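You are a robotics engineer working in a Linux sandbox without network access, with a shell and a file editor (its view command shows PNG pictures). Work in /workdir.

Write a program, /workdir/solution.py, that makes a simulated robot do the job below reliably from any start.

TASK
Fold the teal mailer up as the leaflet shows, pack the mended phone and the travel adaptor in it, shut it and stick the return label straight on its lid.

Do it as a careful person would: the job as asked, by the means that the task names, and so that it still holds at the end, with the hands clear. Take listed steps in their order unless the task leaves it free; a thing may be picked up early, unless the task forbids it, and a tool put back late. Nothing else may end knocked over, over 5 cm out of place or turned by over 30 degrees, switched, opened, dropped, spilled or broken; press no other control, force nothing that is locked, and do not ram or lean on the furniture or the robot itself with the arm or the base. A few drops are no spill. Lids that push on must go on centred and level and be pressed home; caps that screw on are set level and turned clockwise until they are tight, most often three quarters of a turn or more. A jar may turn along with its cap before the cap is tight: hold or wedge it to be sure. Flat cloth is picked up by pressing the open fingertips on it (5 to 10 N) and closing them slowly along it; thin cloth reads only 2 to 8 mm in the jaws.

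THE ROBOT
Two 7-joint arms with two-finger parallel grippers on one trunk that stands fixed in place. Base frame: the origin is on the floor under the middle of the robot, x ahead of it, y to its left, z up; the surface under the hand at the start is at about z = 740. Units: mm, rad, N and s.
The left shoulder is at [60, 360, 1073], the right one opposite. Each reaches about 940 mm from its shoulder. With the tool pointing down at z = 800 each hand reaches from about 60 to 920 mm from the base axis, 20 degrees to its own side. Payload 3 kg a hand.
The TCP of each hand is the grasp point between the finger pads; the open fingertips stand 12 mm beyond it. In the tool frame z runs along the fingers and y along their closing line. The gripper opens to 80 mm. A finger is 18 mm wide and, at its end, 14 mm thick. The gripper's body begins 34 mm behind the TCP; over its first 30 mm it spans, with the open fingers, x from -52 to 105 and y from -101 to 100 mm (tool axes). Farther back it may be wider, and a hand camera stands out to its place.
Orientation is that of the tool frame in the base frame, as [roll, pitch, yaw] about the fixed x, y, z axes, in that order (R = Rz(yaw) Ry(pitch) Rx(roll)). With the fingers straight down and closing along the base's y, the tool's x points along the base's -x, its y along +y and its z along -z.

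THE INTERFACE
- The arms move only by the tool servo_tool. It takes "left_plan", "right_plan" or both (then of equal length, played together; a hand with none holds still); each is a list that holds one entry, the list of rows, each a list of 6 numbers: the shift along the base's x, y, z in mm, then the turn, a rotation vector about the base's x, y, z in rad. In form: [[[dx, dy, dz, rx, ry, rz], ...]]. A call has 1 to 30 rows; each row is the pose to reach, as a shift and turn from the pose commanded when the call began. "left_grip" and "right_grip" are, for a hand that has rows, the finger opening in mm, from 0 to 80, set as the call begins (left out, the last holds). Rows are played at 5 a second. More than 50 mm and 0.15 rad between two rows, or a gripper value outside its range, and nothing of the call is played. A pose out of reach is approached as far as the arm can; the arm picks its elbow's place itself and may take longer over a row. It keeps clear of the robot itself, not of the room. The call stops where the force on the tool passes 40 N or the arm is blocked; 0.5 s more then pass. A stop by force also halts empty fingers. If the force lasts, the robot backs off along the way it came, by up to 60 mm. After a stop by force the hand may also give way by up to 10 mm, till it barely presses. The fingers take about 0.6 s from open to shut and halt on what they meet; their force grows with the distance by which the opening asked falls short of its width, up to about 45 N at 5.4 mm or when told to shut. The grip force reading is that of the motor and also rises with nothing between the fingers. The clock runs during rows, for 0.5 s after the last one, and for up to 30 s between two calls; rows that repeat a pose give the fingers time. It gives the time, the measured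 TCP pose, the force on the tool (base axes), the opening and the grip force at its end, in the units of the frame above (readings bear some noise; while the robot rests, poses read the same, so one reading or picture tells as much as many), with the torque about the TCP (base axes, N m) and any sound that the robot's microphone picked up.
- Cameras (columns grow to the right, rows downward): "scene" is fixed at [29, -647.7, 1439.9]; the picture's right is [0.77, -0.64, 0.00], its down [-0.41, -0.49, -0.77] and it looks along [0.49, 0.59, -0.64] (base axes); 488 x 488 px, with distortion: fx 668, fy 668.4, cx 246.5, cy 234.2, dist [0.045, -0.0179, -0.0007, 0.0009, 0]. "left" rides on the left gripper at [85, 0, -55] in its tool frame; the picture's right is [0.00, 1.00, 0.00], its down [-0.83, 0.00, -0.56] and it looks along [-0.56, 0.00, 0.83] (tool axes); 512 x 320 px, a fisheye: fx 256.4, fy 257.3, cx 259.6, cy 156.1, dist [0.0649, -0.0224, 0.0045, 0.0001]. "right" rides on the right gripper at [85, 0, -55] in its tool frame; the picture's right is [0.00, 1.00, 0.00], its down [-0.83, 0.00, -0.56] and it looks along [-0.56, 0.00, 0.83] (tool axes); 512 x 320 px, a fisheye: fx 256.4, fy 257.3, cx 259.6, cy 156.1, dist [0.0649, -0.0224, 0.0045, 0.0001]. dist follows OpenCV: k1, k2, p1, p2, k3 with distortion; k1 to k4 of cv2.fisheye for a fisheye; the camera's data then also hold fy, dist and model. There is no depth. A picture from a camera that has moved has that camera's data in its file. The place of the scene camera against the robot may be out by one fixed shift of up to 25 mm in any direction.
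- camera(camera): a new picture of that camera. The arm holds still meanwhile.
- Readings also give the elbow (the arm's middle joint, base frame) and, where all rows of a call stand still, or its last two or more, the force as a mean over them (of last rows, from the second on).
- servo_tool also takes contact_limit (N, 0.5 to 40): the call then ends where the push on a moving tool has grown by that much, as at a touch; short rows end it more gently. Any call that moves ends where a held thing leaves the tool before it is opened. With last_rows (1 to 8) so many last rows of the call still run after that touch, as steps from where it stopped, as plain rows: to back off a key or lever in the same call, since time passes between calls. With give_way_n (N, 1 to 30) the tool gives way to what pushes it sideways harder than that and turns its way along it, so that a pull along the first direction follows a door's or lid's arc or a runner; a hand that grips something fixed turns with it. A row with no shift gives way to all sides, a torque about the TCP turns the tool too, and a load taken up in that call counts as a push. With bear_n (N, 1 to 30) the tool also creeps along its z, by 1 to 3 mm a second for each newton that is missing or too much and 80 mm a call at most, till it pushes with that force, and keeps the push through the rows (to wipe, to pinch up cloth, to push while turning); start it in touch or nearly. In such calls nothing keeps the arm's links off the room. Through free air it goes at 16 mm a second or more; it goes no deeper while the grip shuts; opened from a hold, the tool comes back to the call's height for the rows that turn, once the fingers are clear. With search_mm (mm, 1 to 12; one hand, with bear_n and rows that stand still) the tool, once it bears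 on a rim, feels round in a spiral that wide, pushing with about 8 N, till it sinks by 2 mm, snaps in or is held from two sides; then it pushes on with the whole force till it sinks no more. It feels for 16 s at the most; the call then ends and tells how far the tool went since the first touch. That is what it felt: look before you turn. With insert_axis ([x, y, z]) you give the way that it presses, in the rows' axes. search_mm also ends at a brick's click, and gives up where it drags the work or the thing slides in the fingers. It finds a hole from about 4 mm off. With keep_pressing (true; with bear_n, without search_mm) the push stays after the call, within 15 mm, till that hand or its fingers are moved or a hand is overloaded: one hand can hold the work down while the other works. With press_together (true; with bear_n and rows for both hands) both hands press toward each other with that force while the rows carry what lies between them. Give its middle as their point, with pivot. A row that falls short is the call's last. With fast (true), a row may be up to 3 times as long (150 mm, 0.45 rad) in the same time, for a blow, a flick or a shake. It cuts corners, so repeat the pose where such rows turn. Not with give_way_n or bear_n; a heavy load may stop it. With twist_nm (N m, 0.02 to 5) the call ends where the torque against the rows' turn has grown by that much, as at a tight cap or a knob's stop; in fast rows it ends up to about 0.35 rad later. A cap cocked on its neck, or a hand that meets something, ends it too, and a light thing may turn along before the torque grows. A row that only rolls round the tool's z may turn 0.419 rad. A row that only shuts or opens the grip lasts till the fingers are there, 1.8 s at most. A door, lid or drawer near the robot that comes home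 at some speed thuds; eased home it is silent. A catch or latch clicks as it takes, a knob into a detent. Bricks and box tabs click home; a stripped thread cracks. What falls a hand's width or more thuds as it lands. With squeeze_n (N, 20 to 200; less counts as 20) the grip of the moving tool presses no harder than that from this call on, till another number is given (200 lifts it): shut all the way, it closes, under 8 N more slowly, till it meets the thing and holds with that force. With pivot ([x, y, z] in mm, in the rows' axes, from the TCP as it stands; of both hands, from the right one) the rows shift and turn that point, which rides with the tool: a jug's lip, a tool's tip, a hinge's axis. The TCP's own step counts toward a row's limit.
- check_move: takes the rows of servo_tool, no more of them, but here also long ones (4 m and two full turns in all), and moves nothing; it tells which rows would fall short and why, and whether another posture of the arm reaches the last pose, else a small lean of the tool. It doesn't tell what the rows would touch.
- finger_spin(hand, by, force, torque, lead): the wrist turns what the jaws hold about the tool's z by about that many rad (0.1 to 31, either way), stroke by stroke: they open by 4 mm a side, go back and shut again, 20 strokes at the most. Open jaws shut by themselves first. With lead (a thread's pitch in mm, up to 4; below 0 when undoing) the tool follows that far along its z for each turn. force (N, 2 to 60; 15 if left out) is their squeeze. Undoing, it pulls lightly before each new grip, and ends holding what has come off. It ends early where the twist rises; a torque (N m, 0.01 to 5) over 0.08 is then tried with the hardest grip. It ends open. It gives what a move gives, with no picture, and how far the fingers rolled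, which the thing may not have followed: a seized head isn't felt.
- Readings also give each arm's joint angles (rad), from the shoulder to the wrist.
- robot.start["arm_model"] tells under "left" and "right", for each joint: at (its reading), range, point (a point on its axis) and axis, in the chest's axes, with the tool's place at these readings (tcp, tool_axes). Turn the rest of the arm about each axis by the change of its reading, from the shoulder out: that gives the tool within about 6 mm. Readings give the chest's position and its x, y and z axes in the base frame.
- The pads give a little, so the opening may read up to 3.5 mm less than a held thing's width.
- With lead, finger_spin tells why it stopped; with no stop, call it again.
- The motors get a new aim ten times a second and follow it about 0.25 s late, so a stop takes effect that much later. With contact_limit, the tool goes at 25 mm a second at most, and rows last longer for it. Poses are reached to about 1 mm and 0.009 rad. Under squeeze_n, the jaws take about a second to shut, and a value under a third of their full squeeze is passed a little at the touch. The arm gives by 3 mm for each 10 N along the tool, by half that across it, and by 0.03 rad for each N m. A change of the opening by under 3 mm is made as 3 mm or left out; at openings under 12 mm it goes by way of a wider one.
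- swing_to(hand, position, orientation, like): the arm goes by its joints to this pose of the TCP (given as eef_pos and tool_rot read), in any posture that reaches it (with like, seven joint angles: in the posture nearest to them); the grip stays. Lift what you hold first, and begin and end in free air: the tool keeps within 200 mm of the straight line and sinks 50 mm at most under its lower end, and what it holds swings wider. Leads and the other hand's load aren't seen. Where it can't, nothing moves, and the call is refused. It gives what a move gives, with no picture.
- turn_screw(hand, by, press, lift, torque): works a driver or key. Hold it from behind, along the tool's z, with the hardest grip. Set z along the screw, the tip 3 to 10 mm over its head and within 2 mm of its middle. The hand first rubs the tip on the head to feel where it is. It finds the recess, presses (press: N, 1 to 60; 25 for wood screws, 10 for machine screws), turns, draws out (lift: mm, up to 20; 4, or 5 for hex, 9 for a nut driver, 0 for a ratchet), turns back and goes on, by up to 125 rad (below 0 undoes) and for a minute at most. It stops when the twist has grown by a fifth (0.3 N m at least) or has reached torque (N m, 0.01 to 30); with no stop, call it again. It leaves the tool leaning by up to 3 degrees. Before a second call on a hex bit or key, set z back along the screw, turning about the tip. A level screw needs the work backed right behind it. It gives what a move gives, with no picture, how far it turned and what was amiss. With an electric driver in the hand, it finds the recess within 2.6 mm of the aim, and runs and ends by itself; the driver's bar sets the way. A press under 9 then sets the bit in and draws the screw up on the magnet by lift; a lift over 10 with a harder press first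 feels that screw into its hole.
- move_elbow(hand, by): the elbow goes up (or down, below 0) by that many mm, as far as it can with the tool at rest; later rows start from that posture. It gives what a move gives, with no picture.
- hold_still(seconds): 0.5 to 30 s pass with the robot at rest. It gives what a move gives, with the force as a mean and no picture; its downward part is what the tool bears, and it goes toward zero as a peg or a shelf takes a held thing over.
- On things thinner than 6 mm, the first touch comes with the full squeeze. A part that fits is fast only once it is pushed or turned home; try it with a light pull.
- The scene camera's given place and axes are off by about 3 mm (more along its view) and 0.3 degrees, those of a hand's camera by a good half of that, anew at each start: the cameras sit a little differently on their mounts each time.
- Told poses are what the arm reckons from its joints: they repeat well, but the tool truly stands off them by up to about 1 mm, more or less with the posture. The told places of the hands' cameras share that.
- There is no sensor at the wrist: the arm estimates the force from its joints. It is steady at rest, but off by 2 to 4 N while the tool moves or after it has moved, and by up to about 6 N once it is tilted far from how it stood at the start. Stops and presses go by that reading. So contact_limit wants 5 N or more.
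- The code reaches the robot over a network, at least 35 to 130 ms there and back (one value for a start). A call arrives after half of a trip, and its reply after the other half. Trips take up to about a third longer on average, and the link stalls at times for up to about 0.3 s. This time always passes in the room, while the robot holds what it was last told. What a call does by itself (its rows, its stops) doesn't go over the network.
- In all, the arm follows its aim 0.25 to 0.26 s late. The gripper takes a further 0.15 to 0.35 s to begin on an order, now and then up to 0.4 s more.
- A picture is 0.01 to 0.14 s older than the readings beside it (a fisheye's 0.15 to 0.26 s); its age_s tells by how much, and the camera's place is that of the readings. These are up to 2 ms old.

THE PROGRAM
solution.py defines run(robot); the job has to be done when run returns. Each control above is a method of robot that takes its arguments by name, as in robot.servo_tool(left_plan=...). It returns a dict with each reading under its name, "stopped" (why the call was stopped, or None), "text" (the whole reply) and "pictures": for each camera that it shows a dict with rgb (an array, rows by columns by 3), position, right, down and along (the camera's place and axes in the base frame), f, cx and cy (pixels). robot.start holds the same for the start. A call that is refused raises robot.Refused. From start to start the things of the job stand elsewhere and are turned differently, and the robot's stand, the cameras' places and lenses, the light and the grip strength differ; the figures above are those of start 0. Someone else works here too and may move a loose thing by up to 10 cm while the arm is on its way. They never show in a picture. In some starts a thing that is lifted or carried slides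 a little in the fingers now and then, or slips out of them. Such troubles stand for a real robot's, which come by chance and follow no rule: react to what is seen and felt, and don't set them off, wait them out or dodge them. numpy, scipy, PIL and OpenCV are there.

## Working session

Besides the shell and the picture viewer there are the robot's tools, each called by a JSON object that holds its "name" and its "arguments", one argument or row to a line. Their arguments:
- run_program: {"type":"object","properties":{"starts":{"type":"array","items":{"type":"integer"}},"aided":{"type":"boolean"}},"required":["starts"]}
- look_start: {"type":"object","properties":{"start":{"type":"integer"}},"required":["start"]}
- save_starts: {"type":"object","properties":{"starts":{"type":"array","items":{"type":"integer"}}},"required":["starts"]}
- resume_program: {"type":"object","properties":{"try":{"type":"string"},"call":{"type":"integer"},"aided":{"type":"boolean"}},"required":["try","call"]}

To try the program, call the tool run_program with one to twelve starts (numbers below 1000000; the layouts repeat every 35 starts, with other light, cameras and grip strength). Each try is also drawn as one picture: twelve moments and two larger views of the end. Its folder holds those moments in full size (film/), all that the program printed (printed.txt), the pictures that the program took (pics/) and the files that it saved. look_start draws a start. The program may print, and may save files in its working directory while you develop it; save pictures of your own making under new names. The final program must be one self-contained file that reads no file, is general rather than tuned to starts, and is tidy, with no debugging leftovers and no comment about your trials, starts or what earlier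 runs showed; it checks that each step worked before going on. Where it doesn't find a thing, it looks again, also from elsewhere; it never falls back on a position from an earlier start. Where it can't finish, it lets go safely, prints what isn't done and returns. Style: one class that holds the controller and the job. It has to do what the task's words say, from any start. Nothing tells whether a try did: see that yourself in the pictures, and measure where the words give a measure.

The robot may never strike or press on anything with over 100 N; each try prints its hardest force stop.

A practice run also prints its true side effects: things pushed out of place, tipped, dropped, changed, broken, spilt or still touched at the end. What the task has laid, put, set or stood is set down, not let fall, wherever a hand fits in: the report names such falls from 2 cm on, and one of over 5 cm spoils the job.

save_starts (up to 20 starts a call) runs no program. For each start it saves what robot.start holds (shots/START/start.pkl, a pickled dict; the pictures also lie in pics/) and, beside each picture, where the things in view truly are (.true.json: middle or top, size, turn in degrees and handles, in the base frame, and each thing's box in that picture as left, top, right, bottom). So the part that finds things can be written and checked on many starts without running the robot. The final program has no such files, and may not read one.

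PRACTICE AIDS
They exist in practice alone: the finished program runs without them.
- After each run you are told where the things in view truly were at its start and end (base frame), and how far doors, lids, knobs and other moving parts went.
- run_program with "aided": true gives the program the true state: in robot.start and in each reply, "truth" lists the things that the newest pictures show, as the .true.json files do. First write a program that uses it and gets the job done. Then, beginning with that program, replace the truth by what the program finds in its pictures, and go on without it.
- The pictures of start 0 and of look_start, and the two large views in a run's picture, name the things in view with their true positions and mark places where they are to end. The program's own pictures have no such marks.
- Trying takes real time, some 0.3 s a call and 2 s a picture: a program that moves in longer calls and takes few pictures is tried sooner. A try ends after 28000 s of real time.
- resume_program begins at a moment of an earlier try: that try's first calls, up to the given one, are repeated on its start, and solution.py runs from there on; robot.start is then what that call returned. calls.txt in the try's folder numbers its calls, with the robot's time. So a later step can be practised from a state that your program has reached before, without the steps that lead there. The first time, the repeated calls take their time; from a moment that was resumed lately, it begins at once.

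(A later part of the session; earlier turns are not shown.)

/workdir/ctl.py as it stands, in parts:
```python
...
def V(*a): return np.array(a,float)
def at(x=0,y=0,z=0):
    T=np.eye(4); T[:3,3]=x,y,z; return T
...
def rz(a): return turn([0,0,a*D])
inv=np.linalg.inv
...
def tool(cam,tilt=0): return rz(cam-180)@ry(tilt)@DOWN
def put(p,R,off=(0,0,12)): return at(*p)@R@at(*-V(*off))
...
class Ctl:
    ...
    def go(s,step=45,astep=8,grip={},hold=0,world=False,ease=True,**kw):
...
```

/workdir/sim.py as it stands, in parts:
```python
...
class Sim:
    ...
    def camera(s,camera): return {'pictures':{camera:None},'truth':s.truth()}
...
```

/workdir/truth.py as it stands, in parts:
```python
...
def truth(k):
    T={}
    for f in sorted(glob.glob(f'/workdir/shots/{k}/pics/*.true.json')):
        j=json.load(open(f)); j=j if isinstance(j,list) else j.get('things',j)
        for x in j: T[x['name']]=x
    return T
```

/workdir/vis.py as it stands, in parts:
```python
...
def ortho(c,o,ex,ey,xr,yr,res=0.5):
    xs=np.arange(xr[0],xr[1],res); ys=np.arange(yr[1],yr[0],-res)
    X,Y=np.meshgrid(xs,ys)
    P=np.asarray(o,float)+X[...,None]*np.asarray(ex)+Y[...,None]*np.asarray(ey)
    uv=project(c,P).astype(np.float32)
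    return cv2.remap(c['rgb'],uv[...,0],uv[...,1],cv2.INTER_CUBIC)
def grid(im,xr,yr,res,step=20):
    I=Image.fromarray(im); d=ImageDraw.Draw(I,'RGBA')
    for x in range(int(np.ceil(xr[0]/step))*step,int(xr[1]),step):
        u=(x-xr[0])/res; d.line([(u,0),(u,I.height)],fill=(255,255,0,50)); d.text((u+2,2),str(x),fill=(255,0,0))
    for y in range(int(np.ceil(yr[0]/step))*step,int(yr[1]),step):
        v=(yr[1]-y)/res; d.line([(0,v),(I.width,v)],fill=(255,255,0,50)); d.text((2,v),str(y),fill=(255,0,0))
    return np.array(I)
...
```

```bash
cd /workdir && ls && cat ctl.py && cat job.py
```

```text
ctl.py
devlib.py
e1.py
e2.py
e3.py
job.py
kin.py
lib0.py
loc.py
mont.py
off.py
pics
runs
shots
sim.py
solution.py
start0
t1.py
t2.py
truth.py
v
vis.py
import numpy as np, cv2, time
from scipy.spatial.transform import Rotation as Rot
np.set_printoptions(precision=1,suppress=True,linewidth=200)
D=np.pi/180
def V(*a): return np.array(a,float)
def at(x=0,y=0,z=0):
    T=np.eye(4); T[:3,3]=x,y,z; return T
def turn(v):
    T=np.eye(4); T[:3,:3]=Rot.from_rotvec(v).as_matrix(); return T
def rx(a): return turn([a*D,0,0])
def ry(a): return turn([0,a*D,0])
def rz(a): return turn([0,0,a*D])
inv=np.linalg.inv
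DOWN=np.diag([-1.,1,-1,1])
def tool(cam,tilt=0): return rz(cam-180)@ry(tilt)@DOWN
def put(p,R,off=(0,0,12)): return at(*p)@R@at(*-V(*off))
def mirror(T,s): return np.diag([s,1,1,1.])@T@np.diag([1,s,1,1.])
def sind(a): return np.sin(a*D)
def cosd(a): return np.cos(a*D)
SH={'teal mailer ':'','front wall':'F','back wall':'B','left ':'l','right ':'r','front ear':'fe','back ear':'be','outer wall':'O','wall top':'T','inner wall':'I','lid wing':'W','tuck flap':'K','lid':'L'}
class Halt(Exception): pass
class Ctl:
    def __init__(s,robot):
        s.r=robot; s.last=robot.start; s.n=0; s.cmd={h:s.pose(h) for h in('left','right')}; s.box=at(0,0,740); s.th={}; s.local=type(robot).__name__=='Sim'
        for t in robot.start.get('truth') or []: s.th[t['name']]=t
    def pose(s,h):
        T=at(*s.last[h+'_eef_pos']); T[:3,:3]=Rot.from_euler('xyz',s.last[h+'_tool_rot']).as_matrix(); return T
    def frame(s):
        m=s.th['teal mailer']; s.box=at(m['centre'][0],m['centre'][1],740)@rz(m['yaw'])
    def here(s,h): return inv(s.box)@s.cmd[h]
    def go(s,step=45,astep=8,grip={},hold=0,world=False,ease=True,**kw):
        T={h:kw.pop(h) for h in('left','right') if h in kw}
        T={h:[q if world else s.box@q for q in ([w] if isinstance(w,np.ndarray) else w)] for h,w in T.items()}
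        for h in grip: T.setdefault(h,[s.cmd[h]])
        K=max(len(w) for w in T.values()); T={h:[s.cmd[h]]+w+[w[-1]]*(K-len(w)) for h,w in T.items()}
        d={h:[(b[:3,3]-a[:3,3],Rot.from_matrix(b[:3,:3]@a[:3,:3].T).as_rotvec()) for a,b in zip(w,w[1:])] for h,w in T.items()}
        cost=np.max([[max(np.linalg.norm(p)/step,np.linalg.norm(v)/D/astep,1e-6) for p,v in w] for w in d.values()],0); cum=np.r_[0,np.cumsum(cost)]
        tail=[0.12,0.3,0.6] if ease and np.linalg.norm([w[-1][0] for w in d.values()],axis=1).max()/cost[-1]>12 else []
        left=np.r_[0,np.cumsum(tail)]; left=left[left<cum[-1]]; n=int(np.ceil(cum[-1]-left[-1]-1e-6)) or 1
        us=np.r_[np.linspace(0,cum[-1]-left[-1],n+1)[1:-1],cum[-1]-left[::-1]]; rows={h:[] for h in T}
        for u in us:
            k=min(np.searchsorted(cum,u,'right')-1,K-1); t=(u-cum[k])/cost[k]
            for h in T:
                Q=turn(d[h][k][1]*t)@T[h][k]; Q[:3,3]=T[h][k][:3,3]+d[h][k][0]*t; rows[h].append(Q)
        for h in T: rows[h]+=[rows[h][-1]]*hold
        N=len(us)+hold; i=0
        while i<N:
            m=min(N-i,20 if N-i>30 else 30); a={}
            rel=lambda h,Q:np.r_[Q[:3,3]-s.cmd[h][:3,3],Rot.from_matrix(Q[:3,:3]@s.cmd[h][:3,:3].T).as_rotvec()]
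            while m>1 and max(np.linalg.norm(rel(h,Q)[3:]) for h in T for Q in rows[h][i:i+m])>2.9: m-=1
            for h in T:
                a[h+'_plan']=[[rel(h,Q).tolist() for Q in rows[h][i:i+m]]]
                if h in grip: a[h+'_grip']=grip[h]
            s.last=s.r.servo_tool(**a,**kw); s.n+=1; i+=m
            short='out of reach' in s.last['text']
            for h in T: s.cmd[h]=s.pose(h) if s.last['stopped'] or short or 'bear_n' in kw else rows[h][i-1]
            ex=[l[:300] for l in s.last['text'].split('\n') if l and not l.startswith(('left_','right_','chest','clock','left joints allow','right joints allow','stops so'))]
            if ex: print('   #',s.n,ex)
            if short or s.last['stopped']:
                if short or 'contact_limit' not in kw: raise Halt(s.last['stopped'])
                break
        return s.last
    def st(s,*hs,tag=''):
        R=s.box[:3,:3].T
        print(f'[{s.n}]',tag,*[x for h in hs for x in (h[0],'p',(inv(s.box)@s.pose(h))[:3,3],'e',R@(s.pose(h)-s.cmd[h])[:3,3],'F',R@s.last[h+'_ft_force'],'w',s.last[h+'_width'])])
    def ang(s,*cams,tag=''):
        seen={}
        for c in cams or ['scene']:
            s.n+=1
            for t in s.r.camera(camera=c).get('truth') or []: seen[t['name']]=t
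        s.th.update(seen); o=[]
        for n,t in sorted(seen.items()):
            if 'now' in t and abs(t['now'])>1.5:
                for a,b in SH.items(): n=n.replace(a,b)
                o.append(f"{n}={t['now']:.0f}")
        m=seen.get('teal mailer')
        if m: o+=['| base',str((inv(s.box)@np.r_[m['centre'],1])[:3]),f"yaw {m['yaw']:.1f} tilt {m['tilt']:.0f}"]
        if s.local: o+=['|',s.r.contacts()]; s.r.snap(tag)
        print(f'[{s.n}]',tag,' '.join(o))
FRONT=at(0,-51.5,1.5)@rz(180)
FLAP=at(0,214.1,1.5)
def panel(C,x,a,r,cam,lean=0): return C@rx(a)@at(x,r,0)@rx(-90)@ry(lean)@tool(cam)
def chain(B,L): return at(0,51.5,1.5)@rx(B)@at(0,63,0)@rx(L)@at(0,99.6,0)
SIDE={'left':-1,'right':1}; OTHER={'left':'right','right':'left'}
class Job(Ctl):
    edge=380; wy=100
    def A(s,tag='',cam='scene'):
        if s.local or s.verbose: s.ang(cam,tag=tag)
    verbose=False
    def move(s,h,T,w=None,**kw): return s.go(**{h:T},grip={} if w is None else {h:w},**kw)
    def jaws(s,h,w,hold=3): return s.go(grip={h:w},hold=hold)
    def up(s,h,dz,w=None): s.move(h,at(0,0,dz)@s.here(h),w)
    def back(s,h,d,w=None): s.move(h,s.here(h)@at(0,0,-d),w)
    def home(s,h): s.move(h,at(440,-SIDE[h]*290+s.wy/2,1020)@tool(180),world=True)
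    def sense(s,cam='scene'): s.ang(cam,tag='sense'); s.frame()
    def hook(s,C,W,x):
        h='right'; G=lambda a,r=W-10:panel(C,x,a,r,180); R=G(45).copy(); R[:3,3]=0
        under=lambda u,z:put((C@V(x,u,z,1))[:3],R,(0,22,-10))
        s.move(h,under(W+45,90),44); s.move(h,[under(W+45,-7),under(W+2,-7)],step=20); s.A('under')
        s.move(h,G(45),step=10); s.A('lifted'); s.jaws(h,0); s.A('shut')
        return G
    def pin(s,x,y,R,off=(-9,0,12)):
        P=lambda z:put((x,y,z),R,off)
        s.move('left',P(130),0); s.move('left',P(9)); s.move('left',P(-2.5),step=3); s.A('pinned')
    def front(s):
        h='right'; s.pin(-70,10,tool(180,30)); G=s.hook(FRONT,62.5,-50); s.up('left',120); s.home('left')
        s.move(h,[G(a) for a in range(50,116,5)],astep=6); s.A('bent'); s.move(h,[G(a) for a in range(110,79,-10)])
        d=at(0,50,0); s.move(h,d@G(80)); s.box=s.box@d
        s.move(h,[G(70),G(60)]); s.jaws(h,30); s.back(h,90); s.A('free'); s.home(h)
    def wall(s,side,a,r=44,lean=15): return mirror(panel(FRONT,65,a,r,0,lean),-side)
    def hold_front(s,h,side,lean=15,a=60):
        W=lambda a,r=44:s.wall(side,a,r,lean)
        s.move(h,at(0,0,60)@W(a,110),40); s.move(h,[W(a,100),W(a)],step=20); s.jaws(h,0); s.move(h,[W((a+85)/2),W(85)]); s.A('held'); s.held=side,lean
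    def drop_front(s,h,a=60):
        W=lambda a,r=44:s.wall(s.held[0],a,r,s.held[1])
        s.move(h,[W((a+85)/2),W(a)]); s.jaws(h,30); s.move(h,[W(a,100),at(0,0,60)@W(a,110)])
    def carry(s,h,x,y,turn_by):
        G=at(0,0,1)@s.here(h); m=at(0,42,0); a=s.box@m; goal=rz(turn_by)@s.box; goal[:2,3]=x,y; d=(goal@m-a)[:3,3]
        P=[at(*(a[:3,3]+d*t))@rz(turn_by*t)@at(*-a[:3,3])@s.box for t in np.linspace(0,1,13)]
        s.move(h,[p@G for p in P],world=True,astep=7); s.box=P[-1]; s.move(h,at(0,0,-1)@G); s.A('carried')
    def turn_lid_near(s):
        s.hold_front('left',1,5); s.carry('left',s.edge+235,s.wy,-180)
    def flap(s):
        s.drop_front('left'); s.pin(62,150,tool(0,30)); G=s.hook(FLAP,56,-50); s.up('left',120); s.move('left',put((150,-26,150),tool(-90)))
        s.move('right',[G(a) for a in range(50,111,5)],astep=6); s.A('bent'); s.move('right',[G(a) for a in range(100,79,-10)])
        d=at(0,85,0); s.move('right',d@G(80),step=20); s.box=s.box@d; s.A('pulled')
    def tent(s):
        G=lambda B,L,K:panel(chain(B,L),-50,K,46,180)
        s.pin(65,-26,ry(10)@tool(-90),(0,-12,9))
        slope=lambda B:np.degrees(np.arctan2(63*sind(B),150-51.5-63*cosd(B)))
        s.move('right',[G(B,-B-slope(B),80+slope(B)) for B in(4,8,12,16,20)],step=5); s.A('pried')
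        for way in ([(33,-58,100),(46,-66,85)],[(60,-73,70),(75,-82,65),(90,-92,60)],[(105,-102,55),(120,-112,50),(130,-119,45),(139,-126,45)]):
            s.move('right',[G(*w) for w in way],step=12); s.A(way[-1])
        s.move('right',[G(120,-107,50),G(100,-88,55),G(76,-66,58)],step=15); s.jaws('right',30); s.back('right',70); s.home('right'); s.up('left',130); s.A('free')
    def turn_front_near(s):
        s.hold_front('left',1,5); s.carry('left',s.edge+130,s.wy,180); s.drop_front('left'); s.home('left')
STAGES=['front','turn_lid_near','flap','tent','turn_front_near']
```

View /workdir/start0/pics/000_scene.png

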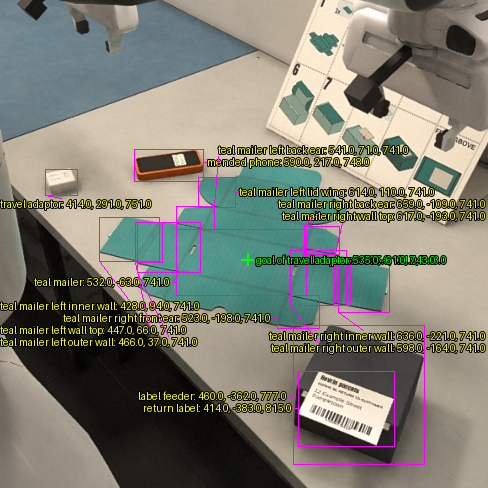

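```bash
cd /workdir && cat e3.py && cat t2.py && cat kin.py && cat vis.py && cat truth.py && ls runs | tail -8 && ls v | head -80 && nproc
```

```text
def run(robot):
    b=Ctl(robot); h='right'
    for C,W,cam,s0,press in((at(30,-51.5,1.5)@rz(180),62.5,180,17,7),(at(30,214.1,1.5),56,0,17,7),(at(151.3,-30,1.5)@rz(-90),67.9,0,14,7)):
      try:
        b.ang('scene'); b.frame(); R=tool(cam); w0=W+s0-13
        def P(t,press,s): return C@at(0,-s-3,1.5+0.8-press)@rx(t)@at(0,13+(W+s-13)/2,12)@R
        b.go(right=P(-2,-100,s0),grip={h:80}); b.go(right=P(-2,-5,s0)); b.go(right=P(-2,press,s0),step=3,hold=1)
        w=w0; b.go(grip={h:w},hold=3); b.st(h,tag=f"shut {w:.0f} {b.last['right_grasp_force']}")
        for t in (-2,6,14,22,30):
            w-=3; b.go(right=P(t,press,w+13-W),astep=3,grip={h:w}); b.st(h,tag=f"{t} {w:.0f} {b.last['right_grasp_force']}")
            if t in(14,30): b.ang(h)
      except Halt: pass
      b.go(right=at(0,0,press-1)@b.here(h)); b.go(grip={h:w+14},hold=3); b.go(right=at(0,0,90)@b.here(h)); b.ang(h,tag='released')
from sim import *; from ctl import *
import sys
def wallgrip(a,x=-65,r=44,lean=15):
    return at(0,-51.5,1.5)@rx(90-a)@at(x,0,r)@ry(-lean)@tool(180)
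def trial(aF,aB,ear=85,hold90=True,show=None,verbose=True):
    r=Sim(pos=(520,150),ang=dict(F=aF,B=aB,rfe=ear,rbe=ear,L=-45,K=30)); b=Ctl(r); b.frame(); r.mute=('<pada~F','<padb~F')
    A=(lambda t:b.ang(tag=t)) if verbose else (lambda t:0)
    R=lambda t:ry(t)@tool(-90)
    O=lambda x,z,t,w=80:put((x,0,z),R(t),(0,-w/2,12))
    b.go(left=wallgrip(aF,r=130),right=O(250,100,40),grip={'left':30}); b.go(left=wallgrip(aF)); b.go(grip={'left':0},hold=4); A('grip')
    up=at(-222,0,0)@ry(-6)@at(222,0,0)
    b.go(left=up@wallgrip(aF-5),right=O(240,10,40),step=20); A('tilt')
    b.go(right=O(195,8,40),step=15); b.go(left=at(0,0,-2)@wallgrip(90 if hold90 else aF),step=8,astep=4); A('under')
    arc=lambda a,q=105:O(88.3+q*cosd(a),1.5+q*sind(a),40)
    b.go(right=[arc(a) for a in range(10,91,10)],step=15); A('lift')
    b.go(right=[arc(80),arc(65),arc(55,125),arc(50,160),O(230,60,52),O(230,27,52)],step=25); A('free')
    b.go(right=[O(125,27,52),O(100,33,52),O(90,38,45)],step=12); A('push')
    for w,z,t in((66,42,35),(55,42,25),(45,36,12),(32,27,4),(20,24,0),(0,24,0)):
        b.go(right=O(90,z,t,max(w,10)),grip={'right':w},step=6,astep=4,hold=1); A(f'w{w}')
    b.go(hold=3,right=b.here('right')); print(aF,aB,ear,'tab',r.tab('r'),end=' '); b.ang(tag='end')
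    if show: r.film('v/m1.png',[show],(520,80,820),scale=.85,cols=4)
if __name__=='__main__': trial(76,76,show=(170,12))
class Arm:
    def __init__(s,start,h):
        m=start['arm_model'][h]; s.h=h; c=np.array(start['chest position']); A=np.array(start['chest axes']).T
        s.q0=np.array(m['at']); s.lo,s.hi=np.array(m['range']).T
        s.pt=np.array(m['point'])@A.T+c; ax=np.array(m['axis'])@A.T; s.ax=ax/np.linalg.norm(ax,axis=1)[:,None]
        s.tcp=A@np.array(m['tcp'])+c; s.R0=Rot.from_matrix(A@np.array(m['tool_axes']).T).as_matrix()
        s.K=[np.array([[0,-a[2],a[1]],[a[2],0,-a[0]],[-a[1],a[0],0]]) for a in s.ax]; s.K2=[k@k for k in s.K]
    def fk(s,q):
        R=np.eye(3); t=np.zeros(3); P=np.empty((7,3)); A=np.empty((7,3)); d=q-s.q0; sn=np.sin(d); cs=1-np.cos(d)
        for i in range(7):
            P[i]=R@s.pt[i]+t; A[i]=R@s.ax[i]
            R=R@(np.eye(3)+sn[i]*s.K[i]+cs[i]*s.K2[i]); t=P[i]-R@s.pt[i]
        return R@s.tcp+t,R@s.R0,P,A
    def ik(s,p,R,q,n=60,bias=0.0,ref=None):
        q=np.array(q,float); mid=(s.lo+s.hi)/2 if ref is None else ref; span=(s.hi-s.lo)/2
        for i in range(n):
            p1,R1,P,A=s.fk(q); E=R@R1.T
            w=np.array([E[2,1]-E[1,2],E[0,2]-E[2,0],E[1,0]-E[0,1]])/2; sn=np.linalg.norm(w); an=np.arctan2(sn,(np.trace(E)-1)/2)
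            e=np.r_[(p-p1)/400,w*an/max(sn,1e-9)]; er=np.linalg.norm(e)
            if er<1e-3 and (bias==0 or i>=n-10): break
            J=np.vstack([np.cross(A,p1-P).T/400,A.T]); Ji=J.T@np.linalg.inv(J@J.T+2e-3*np.eye(6))
            dq=Ji@e
            if bias and i<n-10:
                u=(q-mid)/span; dq+=(np.eye(7)-Ji@J)@(-bias*(0.3*u+u**5))
            q=np.clip(q+dq*min(1,0.4/np.abs(dq).max()),s.lo+0.02,s.hi-0.02)
        return q,er
    def margin(s,q): return np.minimum(q-s.lo,s.hi-q).min()
    def sols(s,p,R,n=24,seed=0):
        rng=np.random.default_rng(seed); out=[]
        for k in range(n):
            q=s.q0+rng.normal(0,1,7)*np.array([.6,.4,.6,.3,1.2,.6,1.8])
            q,er=s.ik(p,R,np.clip(q,s.lo,s.hi),n=70,bias=0.5)
            if er<2e-3 and all(np.abs(q-o).max()>0.5 for o in out): out.append(q)
        return sorted(out,key=lambda q:-s.margin(q))
import numpy as np, cv2, pickle, json
from PIL import Image, ImageDraw
def project(c,P):
    P=np.asarray(P,float); d=P-np.asarray(c['position'])
    x=d@np.asarray(c['right']); y=d@np.asarray(c['down']); z=d@np.asarray(c['along'])
    k=c['dist']
    if c['model']=='fisheye':
        r=np.hypot(x,y)+1e-9; t=np.arctan2(r,z); t2=t*t
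        td=t*(1+t2*(k[0]+t2*(k[1]+t2*(k[2]+t2*k[3]))))
        u,v=x/r*td,y/r*td
    else:
        a,b=x/z,y/z; r2=a*a+b*b; g=1+r2*(k[0]+r2*(k[1]+r2*k[4]))
        u=a*g+2*k[2]*a*b+k[3]*(r2+2*a*a); v=b*g+k[2]*(r2+2*b*b)+2*k[3]*a*b
    return np.stack([c['cx']+c['f']*u,c['cy']+c['fy']*v],-1)
def ortho(c,o,ex,ey,xr,yr,res=0.5):
    xs=np.arange(xr[0],xr[1],res); ys=np.arange(yr[1],yr[0],-res)
    X,Y=np.meshgrid(xs,ys)
    P=np.asarray(o,float)+X[...,None]*np.asarray(ex)+Y[...,None]*np.asarray(ey)
    uv=project(c,P).astype(np.float32)
    return cv2.remap(c['rgb'],uv[...,0],uv[...,1],cv2.INTER_CUBIC)
def grid(im,xr,yr,res,step=20):
    I=Image.fromarray(im); d=ImageDraw.Draw(I,'RGBA')
    for x in range(int(np.ceil(xr[0]/step))*step,int(xr[1]),step):
        u=(x-xr[0])/res; d.line([(u,0),(u,I.height)],fill=(255,255,0,50)); d.text((u+2,2),str(x),fill=(255,0,0))
    for y in range(int(np.ceil(yr[0]/step))*step,int(yr[1]),step):
        v=(yr[1]-y)/res; d.line([(0,v),(I.width,v)],fill=(255,255,0,50)); d.text((2,v),str(y),fill=(255,0,0))
    return np.array(I)
def loadpic(f):
    c=json.load(open(f[:-4]+'.json')); c['rgb']=np.array(Image.open(f).convert('RGB')); return c
import json,glob
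def truth(k):
    T={}
    for f in sorted(glob.glob(f'/workdir/shots/{k}/pics/*.true.json')):
        j=json.load(open(f)); j=j if isinstance(j,list) else j.get('things',j)
        for x in j: T[x['name']]=x
    return T
027_start7
028_start7
029_start22
030_start22
031_start22
032_start22
033_start22
034_start22
a.png
m1.png
st1.pkl
st2.pkl
st3.pkl
st4.pkl
st5.pkl
2
```

```bash
cd /workdir && python3 -c "
from truth import *
for k in range(35):
    T=truth(k); o=[k]
    for n in ('teal mailer','mended phone','travel adaptor','label feeder','return label','mailer leaflet'):
        t=T.get(n); o.append('%s(%d,%d,%d)'%(n.split()[1][:2],t['centre'][0],t['centre'][1],t['yaw']) if t else '-')
    print(*o)
print(truth(7)['return label']); print(truth(7)['teal mailer']); print(truth(7)['teal mailer lid']); print(truth(7)['mailer leaflet'])
print({tuple(truth(k)['teal mailer']['size']) for k in range(35)},{tuple(truth(k)['mended phone']['size']) for k in range(35) if 'mended phone' in truth(k)})
"
```

```text
0 ma(532,-63,-57) ph(590,217,65) ad(414,291,74) fe(460,-362,-66) la(414,-383,-66) -
1 ma(680,85,14) ph(718,457,59) ad(578,438,134) fe(713,-235,-106) la(664,-221,-106) -
2 ma(641,75,173) ph(602,456,102) ad(751,308,-15) fe(651,-290,-122) la(608,-263,-122) -
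3 ma(554,-30,-59) ph(822,317,156) ad(475,297,-22) - la(673,-296,-97) -
4 ma(480,81,-129) ph(618,473,143) ad(518,350,-72) fe(457,-324,-128) la(418,-293,-128) -
5 ma(574,-74,-124) ph(592,206,-99) ad(720,185,-52) - la(720,-391,-55) -
6 ma(597,-81,152) ph(626,383,11) ad(593,245,172) fe(719,-371,-75) la(670,-384,-75) -
7 ma(679,139,77) ph(676,495,45) ad(489,369,130) fe(621,-234,-112) la(573,-215,-112) -
8 ma(571,-22,-53) ph(704,385,152) ad(498,217,-85) fe(732,-267,-118) la(687,-243,-118) -
9 ma(658,-114,-125) ph(674,173,-125) ad(529,161,-106) fe(649,-371,-121) la(605,-345,-121) -
10 ma(530,9,-102) ph(539,325,-82) ad(681,165,-20) - la(452,-420,-63) -
11 ma(615,148,-124) ph(818,464,-37) ad(566,396,128) fe(573,-260,-108) la(524,-244,-108) -
12 ma(488,53,-80) ph(694,410,159) ad(564,344,178) - la(672,-184,-115) -
13 ma(490,217,-48) ph(644,503,94) ad(464,521,-69) - la(440,-259,-101) le(929,103,-90)
14 ma(702,-112,49) ph(635,222,-47) ad(767,232,158) fe(509,-390,-90) la(458,-390,-90) -
15 ma(582,77,-92) ph(656,471,-128) ad(673,359,-14) fe(595,-245,-57) la(552,-273,-57) -
16 ma(552,136,-78) ph(670,473,72) ad(674,359,-48) - la(719,-178,-65) -
17 ma(639,68,-34) ph(595,367,40) ad(694,434,-179) fe(525,-155,-80) la(475,-165,-80) -
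18 ma(627,129,-161) ph(738,386,-52) ad(432,356,-173) fe(642,-215,-98) la(591,-208,-98) -
19 ma(651,151,110) ph(659,521,90) ad(448,335,-11) fe(588,-198,-70) la(540,-216,-70) -
20 ma(614,-105,64) ph(601,264,-87) ad(529,462,14) - la(699,-368,-69) -
21 ma(559,129,122) ph(621,339,-28) ad(745,147,94) fe(522,-369,-60) la(478,-394,-60) -
22 ma(492,-27,-78) ph(698,176,-167) ad(561,293,45) fe(569,-369,-78) la(519,-379,-78) -
23 ma(603,12,-50) ph(787,362,-97) ad(543,318,-178) fe(799,-220,-117) la(753,-197,-117) -
24 ma(448,14,-108) ph(617,235,-118) ad(721,362,-3) fe(677,-357,-86) la(626,-360,-86) -
25 ma(507,-31,-74) ph(646,291,-143) ad(551,406,-168) fe(696,-238,-84) la(646,-243,-84) -
26 ma(601,114,171) ph(662,372,-154) ad(539,376,-165) fe(589,-380,-90) la(538,-380,-90) -
27 ma(595,38,-32) ph(541,352,-137) ad(660,418,-55) fe(511,-286,-88) la(460,-287,-88) -
28 ma(587,8,-19) ph(800,267,174) ad(445,183,131) fe(577,-368,-51) la(537,-401,-51) -
29 ma(461,113,-80) ph(670,395,2) ad(566,511,177) fe(600,-255,-72) la(552,-271,-72) -
30 ma(484,-84,-33) ph(456,349,-126) ad(666,200,-78) fe(699,-360,-104) la(649,-348,-104) -
31 ma(559,95,-85) ph(440,311,17) ad(573,496,6) - la(439,-282,-62) -
32 ma(699,90,35) ph(757,345,82) ad(541,404,147) fe(567,-302,-114) la(521,-281,-114) -
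33 ma(545,33,-99) ph(655,378,86) ad(496,517,148) fe(596,-267,-81) la(546,-275,-81) -
34 ma(553,53,-116) ph(717,467,159) ad(838,291,175) - la(775,-127,-128) -
{'name': 'return label', 'centre': [573.0, -215.0, 815.0], 'size': [88.0, 64.0, 0.0], 'yaw': -112.0, 'tilt': 0, 'foot_top_z': [815.0, 816.0], 'box': [241, 78, 279, 103]}
{'name': 'teal mailer', 'centre': [679.0, 139.0, 741.0], 'size': [176.0, 103.0, 3.0], 'yaw': 77.0, 'tilt': 0, 'foot_top_z': [740.0, 743.0], 'box': [154, 175, 230, 242]}Traceback (most recent call last):
  File "<string>", line 8, in <module>
    print(truth(7)['return label']); print(truth(7)['teal mailer']); print(truth(7)['teal mailer lid']); print(truth(7)['mailer leaflet'])
                                                                           ~~~~~~~~^^^^^^^^^^^^^^^^^^^
KeyError: 'teal mailer lid'
```

```bash
cd /workdir && cat > e4.py <<'EOF'
import pickle
def run(robot):
    b=Ctl(robot)
    b.go(left=at(500,230,1120)@tool(180,25),right=at(500,-230,1120)@tool(180,25),world=True)
    P={c:robot.camera(camera=c) for c in('left','right','scene')}
    pickle.dump(P,open('survey.pkl','wb'))
EOF
cat ctl.py e4.py > solution.py
```

```text
(no output)
```

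{"name": "run_program", "arguments": {
  "starts": [33],
  "aided": true
}}

```text
start 33: the program ran to its end; ended at 3 s after 4 calls; force stops 0; side effects: none; picture: runs/035_start33/film.png
truly, at the start (base frame, mm): teal mailer middle [545.0, 33.0, 741.0], turned -99.0 degrees; mended phone middle [655.0, 378.0, 748.0], turned 86.0 degrees; teal mailer inside top [549.0, 32.0, 743.0], turned -99.0 degrees; travel adaptor middle [496.0, 517.0, 751.0], turned 148.0 degrees; return label middle [546.0, -275.0, 815.0], turned -81.0 degrees; label feeder middle [596.0, -267.0, 777.0], turned -81.0 degrees; teal mailer right lid wing middle [692.0, -92.0, 741.0], turned to 0.0 degrees (shut 90.0, open 0.0); teal mailer right back ear middle [609.0, -86.0, 741.0], turned to 0.0 degrees (shut 90.0, open 0.0); teal mailer right wall top middle [521.0, -120.0, 741.0], turned to -0.0 degrees (shut 90.0, open 0.0); teal mailer right outer wall middle [526.0, -86.0, 741.0], turned to -0.0 degrees (shut 90.0, open 0.0); teal mailer right inner wall middle [516.0, -154.0, 741.0], turned to -0.0 degrees (shut 90.0, open 0.0); teal mailer lid middle [707.0, 7.0, 741.0], turned to -0.0 degrees (shut 90.0, open 0.0); teal mailer left inner wall middle [574.0, 219.0, 741.0], turned to -0.0 degrees (shut 90.0, open 0.0); teal mailer back wall middle [627.0, 20.0, 741.0], turned to -0.0 degrees (shut 90.0, open 0.0); teal mailer left wall top middle [569.0, 186.0, 741.0], turned to -0.0 degrees (shut 90.0, open 0.0); teal mailer tuck flap middle [784.0, -5.0, 741.0], turned to -0.0 degrees (shut 90.0, open 0.0)
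truly, at the end (base frame, mm): teal mailer middle [545.0, 33.0, 741.0], turned -99.0 degrees; mended phone middle [655.0, 378.0, 748.0], turned 86.0 degrees; teal mailer inside top [549.0, 32.0, 743.0], turned -99.0 degrees; travel adaptor middle [496.0, 517.0, 751.0], turned 148.0 degrees; return label middle [546.0, -275.0, 815.0], turned -81.0 degrees; label feeder middle [596.0, -267.0, 777.0], turned -81.0 degrees; teal mailer left inner wall middle [574.0, 219.0, 741.0], turned to -0.0 degrees (shut 90.0, open 0.0); teal mailer right inner wall middle [516.0, -154.0, 741.0], turned to -0.0 degrees (shut 90.0, open 0.0); teal mailer left front ear middle [481.0, 152.0, 741.0], turned to -0.0 degrees (shut 90.0, open 0.0); teal mailer left wall top middle [569.0, 186.0, 741.0], turned to -0.0 degrees (shut 90.0, open 0.0); teal mailer left outer wall middle [564.0, 151.0, 741.0], turned to -0.0 degrees (shut 90.0, open 0.0); teal mailer right wall top middle [521.0, -120.0, 741.0], turned to -0.0 degrees (shut 90.0, open 0.0); teal mailer right outer wall middle [526.0, -86.0, 741.0], turned to -0.0 degrees (shut 90.0, open 0.0); teal mailer left back ear middle [642.0, 126.0, 741.0], turned to 0.0 degrees (shut 90.0, open 0.0); teal mailer right front ear middle [448.0, -61.0, 741.0], turned to -0.0 degrees (shut 90.0, open 0.0); teal mailer right back ear middle [609.0, -86.0, 741.0], turned to 0.0 degrees (shut 90.0, open 0.0)
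truly, parts that move: teal mailer right lid wing turns from 90 (shut) to 0 (open) degrees: 0 at the start, 0 to 0 on the way, 0 at the end; teal mailer right back ear turns from 90 (shut) to 0 (open) degrees: 0 at the start, 0 to 0 on the way, 0 at the end; teal mailer right wall top turns from 90 (shut) to 0 (open) degrees: -0 at the start, -0 to -0 on the way, -0 at the end; teal mailer right outer wall turns from 90 (shut) to 0 (open) degrees: -0 at the start, -0 to -0 on the way, -0 at the end; teal mailer right inner wall turns from 90 (shut) to 0 (open) degrees: -0 at the start, -0 to -0 on the way, -0 at the end; teal mailer lid turns from 90 (shut) to 0 (open) degrees: -0 at the start, -0 to -0 on the way, -0 at the end; teal mailer left inner wall turns from 90 (shut) to 0 (open) degrees: -0 at the start, -0 to -0 on the way, -0 at the end; teal mailer back wall turns from 90 (shut) to 0 (open) degrees: -0 at the start, -0 to -0 on the way, -0 at the end
```

```bash
cd /workdir && python3 -c "
from vis import *
P=pickle.load(open('runs/035_start33/survey.pkl','rb'))
L=[]
for c in('left','right'):
    p=P[c]['pictures'][c]; xr=(-700,800); yr=(200,1000)
    im=ortho(p,(0,0,740),(0,-1,0),(1,0,0),(-800,700),yr,2); L.append(np.hstack([grid(im,(-800,700),yr,2,100),np.vstack([p['rgb'],np.zeros((80,512,3),np.uint8)])]))
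Image.fromarray(np.vstack(L)).save('v/a.png')
"
```

```text
(no output)
```

View /workdir/v/a.png

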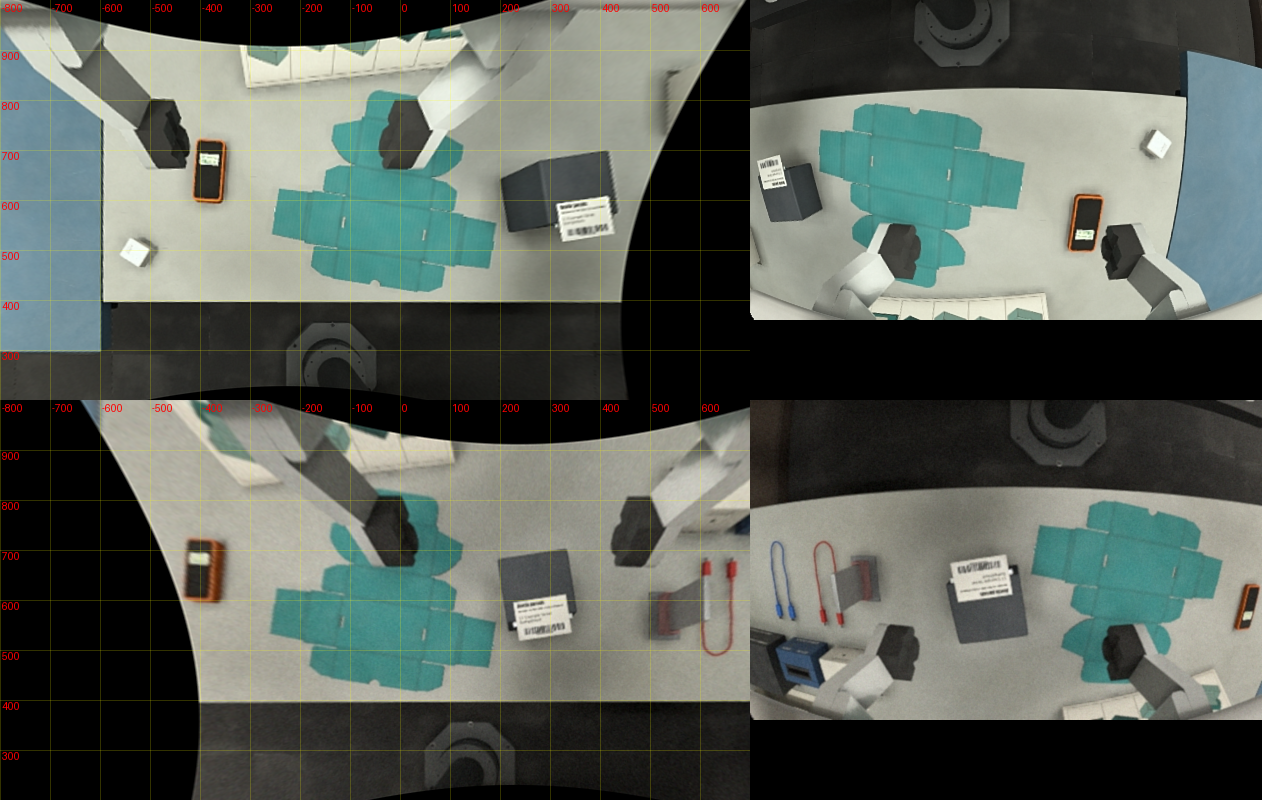

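```bash
cd /workdir && cat > bring.py <<'EOF'
def wrap(a): return (a+180)%360-180
def yaw_of(T): return np.degrees(np.arctan2(T[1,0],T[0,0]))
def along(points,step=15):
    P=np.array(points,float); return np.vstack([np.linspace(a,b,int(np.linalg.norm(b-a)/step)+2)[:-1] for a,b in zip(P,np.roll(P,-1,0))])
HALF=[(0,-114),(86,-114),(107,-112),(132,-100),(132,-53),(151.3,-53),(151.3,-48.5),(219.5,-45.5),(219.5,45.5),(151.3,48.5),(151.3,53),(132,53),(132,100),(107,112),(85,116),(100,126),(115,141),(130,160),(130,189),(78,206),(78,214),(71.5,214),(71.5,270),(0,270)]
OUTLINE=along(HALF+[(-x,y) for x,y in HALF[-2:0:-1]])
HAND=np.vstack([along([(-28,-102),(28,-102),(28,102),(-28,102)],25),along([(28,-20),(107,-20),(107,20),(28,20)],25)])
MID=at(0,42,0)
def spread(T,P): return P@np.swapaxes(T[...,:2,:2],-1,-2)+T[...,None,:2,3]
def gap(P,T,half):
    q=np.abs((P-T[:2,3])@T[:2,:2])-half
    return np.linalg.norm(np.maximum(q,0),axis=-1)+np.minimum(q.max(-1),0)
def nook(x,y,cam,slack,z=0):
    hx,hy=(8.8,13) if cam%180==0 else (13,8.8)
    return put((x+np.sign(x)*(hx+slack),y+np.sign(y)*(hy+slack),z),tool(cam))
class Bring:
    def stroke(s):
        a=s.box@MID; goal=V(s.edge+121,s.wy); spot=goal+[65,0]; rest=wrap(-90-yaw_of(a)); here=a[:2,3]; best=None
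        turns={rest if abs(rest)<100 else 0}|{d*k for d in(np.sign(rest),) for k in range(0,100,15) if k<abs(rest)}
        ends=[goal,spot,here,(here+spot)/2]+[spot+d for d in((-30,0),(25,0),(0,40),(-30,40))]
        cost=lambda t,e:abs(rest-t)+(0.1*np.linalg.norm(e-goal) if abs(rest-t)<1e-6 else 15+0.1*np.linalg.norm(e-spot))
        for t,e in sorted(((t,e) for t in turns for e in ends),key=lambda c:cost(*c)):
            if abs(t)+np.linalg.norm(e-here)<1e-6: continue
            P=np.array([at(*(e-here)*u)@a@rz(t*u)@inv(MID) for u in np.linspace(0,1,9)]); O=spread(P,OUTLINE)
            if any((g:=gap(O,T,half).min(1)).min()<min(8,g[0]-1) for T,half,tall in s.things.values()): continue
            for side in(1,-1):
                for far in((-132,53),(-78,206)):
                    pair=sorted([(side*132,-53),(side*far[0],far[1])],key=lambda c:-(P[4]@V(*c,0,1))[1]); plan={}; tips=[]; worth=0
                    for h,c in zip(('left','right'),pair):
                        ways=[]
                        for cam in(0,90,180,270):
                            G=P@nook(*c,cam,6); p=G[:,:2,3]; az=(yaw_of(P[4])+cam)%360+V(-t,t)/2; d=np.linalg.norm(p-[60,-360*SIDE[h]],axis=1)
                            if az.min()<(100 if h=='left' else 140) or az.max()>300 or d.max()>790 or d.min()<340 or p[:,0].min()<s.edge: continue
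                            if any(gap(spread(G,HAND) if tall else p,T,half).min()<(10 if tall else 26) for T,half,tall in s.things.values()): continue
                            ways.append((np.abs(az-190).max(),cam))
                        if ways: plan[h]=(*c,min(ways)[1]); tips.append(p)
                    if len(plan)==2 and (worth:=(tips[0]-tips[1])[:,1].min())>130 and (best is None or worth>best[0]): best=worth,plan,P
            if best: return best[1:]
    def slide(s,plan,P):
        G=lambda slack,z:{h:nook(*c,slack,z) for h,c in plan.items()}
        s.go(**G(7,120),grip={'left':0,'right':0}); s.go(**G(7,8)); s.go(**G(7,-0.5),step=2.5); s.go(**G(1,-0.5),step=4)
        s.go(**{h:[p@g for p in P] for h,g in G(1,-0.5).items()},world=True,step=25,astep=7); s.box=P[-1]
        s.go(**{h:[G(5,0.5)[h],G(5,120)[h]] for h in plan})
EOF
cat > t3.py <<'EOF'
from truth import *
exec(open('ctl.py').read()+"SIDE={'left':-1,'right':1}\n"+open('bring.py').read())
import time
for k in range(35):
    T=truth(k); P=lambda n:at(*T[n]['centre'][:2],740)@rz(T[n]['yaw'])
    b=Bring(); b.box=P('teal mailer'); F=P('return label')@at(0,51,0); b.things={'feeder':(F@at(0,-12,0),V(60,72),True)}
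    b.edge=min(465,max(330,spread(b.box,OUTLINE)[:,0].min()-10)); b.wy=max(F[1,3]+335,60); b.things['leaf']=(at(max(b.edge+440,spread(b.box,OUTLINE)[:,0].max()+10)+100,100,0),V(100,220),True); o=[]; t0=time.time()
    for i in range(6):
        a=b.box@MID
        if abs(wrap(yaw_of(a)+90))<1 and np.hypot(a[0,3]-b.edge-121,a[1,3]-b.wy)<2: o.append('ok'); break
        r=b.stroke()
        if not r: o.append('STUCK'); break
        b.box=r[1][-1]; o.append(f"({b.box[0,3]-b.edge:.0f},{b.box[1,3]-b.wy:.0f},{yaw_of(b.box):.0f})")
    print(k,int(b.edge),T['teal mailer']['yaw'],*o,f'{time.time()-t0:.1f}')
EOF
python3 t3.py
```

```text
0 364 -57.0 (79,-0,-90) ok 0.0
1 446 14.0 (174,-40,-16) (164,4,-31) (114,40,-90) (79,0,-90) ok 0.2
2 407 173.0 (105,39,-157) STUCK 0.2
3 390 -59.0 (79,0,-90) ok 0.0
4 330 -129.0 (114,-0,-90) (79,-0,-90) ok 0.0
5 403 -124.0 (79,-0,-90) ok 0.0
6 371 152.0 (155,42,-178) (79,0,-90) ok 0.1
7 389 77.0 (193,-20,62) (223,-20,62) (193,-20,62) (223,-20,62) (193,-20,62) (223,-20,62) 0.6
8 392 -53.0 STUCK 0.0
9 465 -125.0 STUCK 0.1
10 388 -102.0 (79,0,-90) ok 0.0
11 444 -124.0 (79,-0,-90) ok 0.0
12 349 -80.0 (79,0,-90) ok 0.0
13 330 -48.0 (79,0,-90) ok 0.0
14 441 49.0 STUCK 0.1
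15 455 -92.0 (79,0,-90) ok 0.0
16 410 -78.0 (79,0,-90) ok 0.0
17 421 -34.0 (154,12,-49) (114,40,-90) (79,0,-90) ok 0.0
18 394 -161.0 (79,0,-90) ok 0.0
19 362 110.0 (163,41,170) (172,79,-160) (114,0,-90) (79,0,-90) ok 0.1
20 330 64.0 (224,-18,64) (168,-38,-26) (79,-0,-90) ok 0.1
21 330 122.0 (185,42,-178) (114,0,-90) (79,-0,-90) ok 0.0
22 350 -78.0 (79,0,-90) ok 0.0
23 417 -50.0 STUCK 0.0
24 330 -108.0 (79,0,-90) ok 0.0
25 359 -74.0 (79,0,-90) ok 0.0
26 367 171.0 (79,0,-90) ok 0.0
27 374 -32.0 (115,31,-77) (79,0,-90) ok 0.0
28 354 -19.0 (163,-35,-34) (79,0,-90) ok 0.1
29 330 -80.0 (79,0,-90) ok 0.0
30 330 -33.0 (163,-35,-33) (79,-0,-90) ok 0.1
31 427 -85.0 (79,0,-90) ok 0.0
32 465 35.0 (179,-41,-10) (114,40,-90) (79,0,-90) ok 0.0
33 407 -99.0 (79,0,-90) ok 0.0
34 395 -116.0 (79,0,-90) ok 0.0
```

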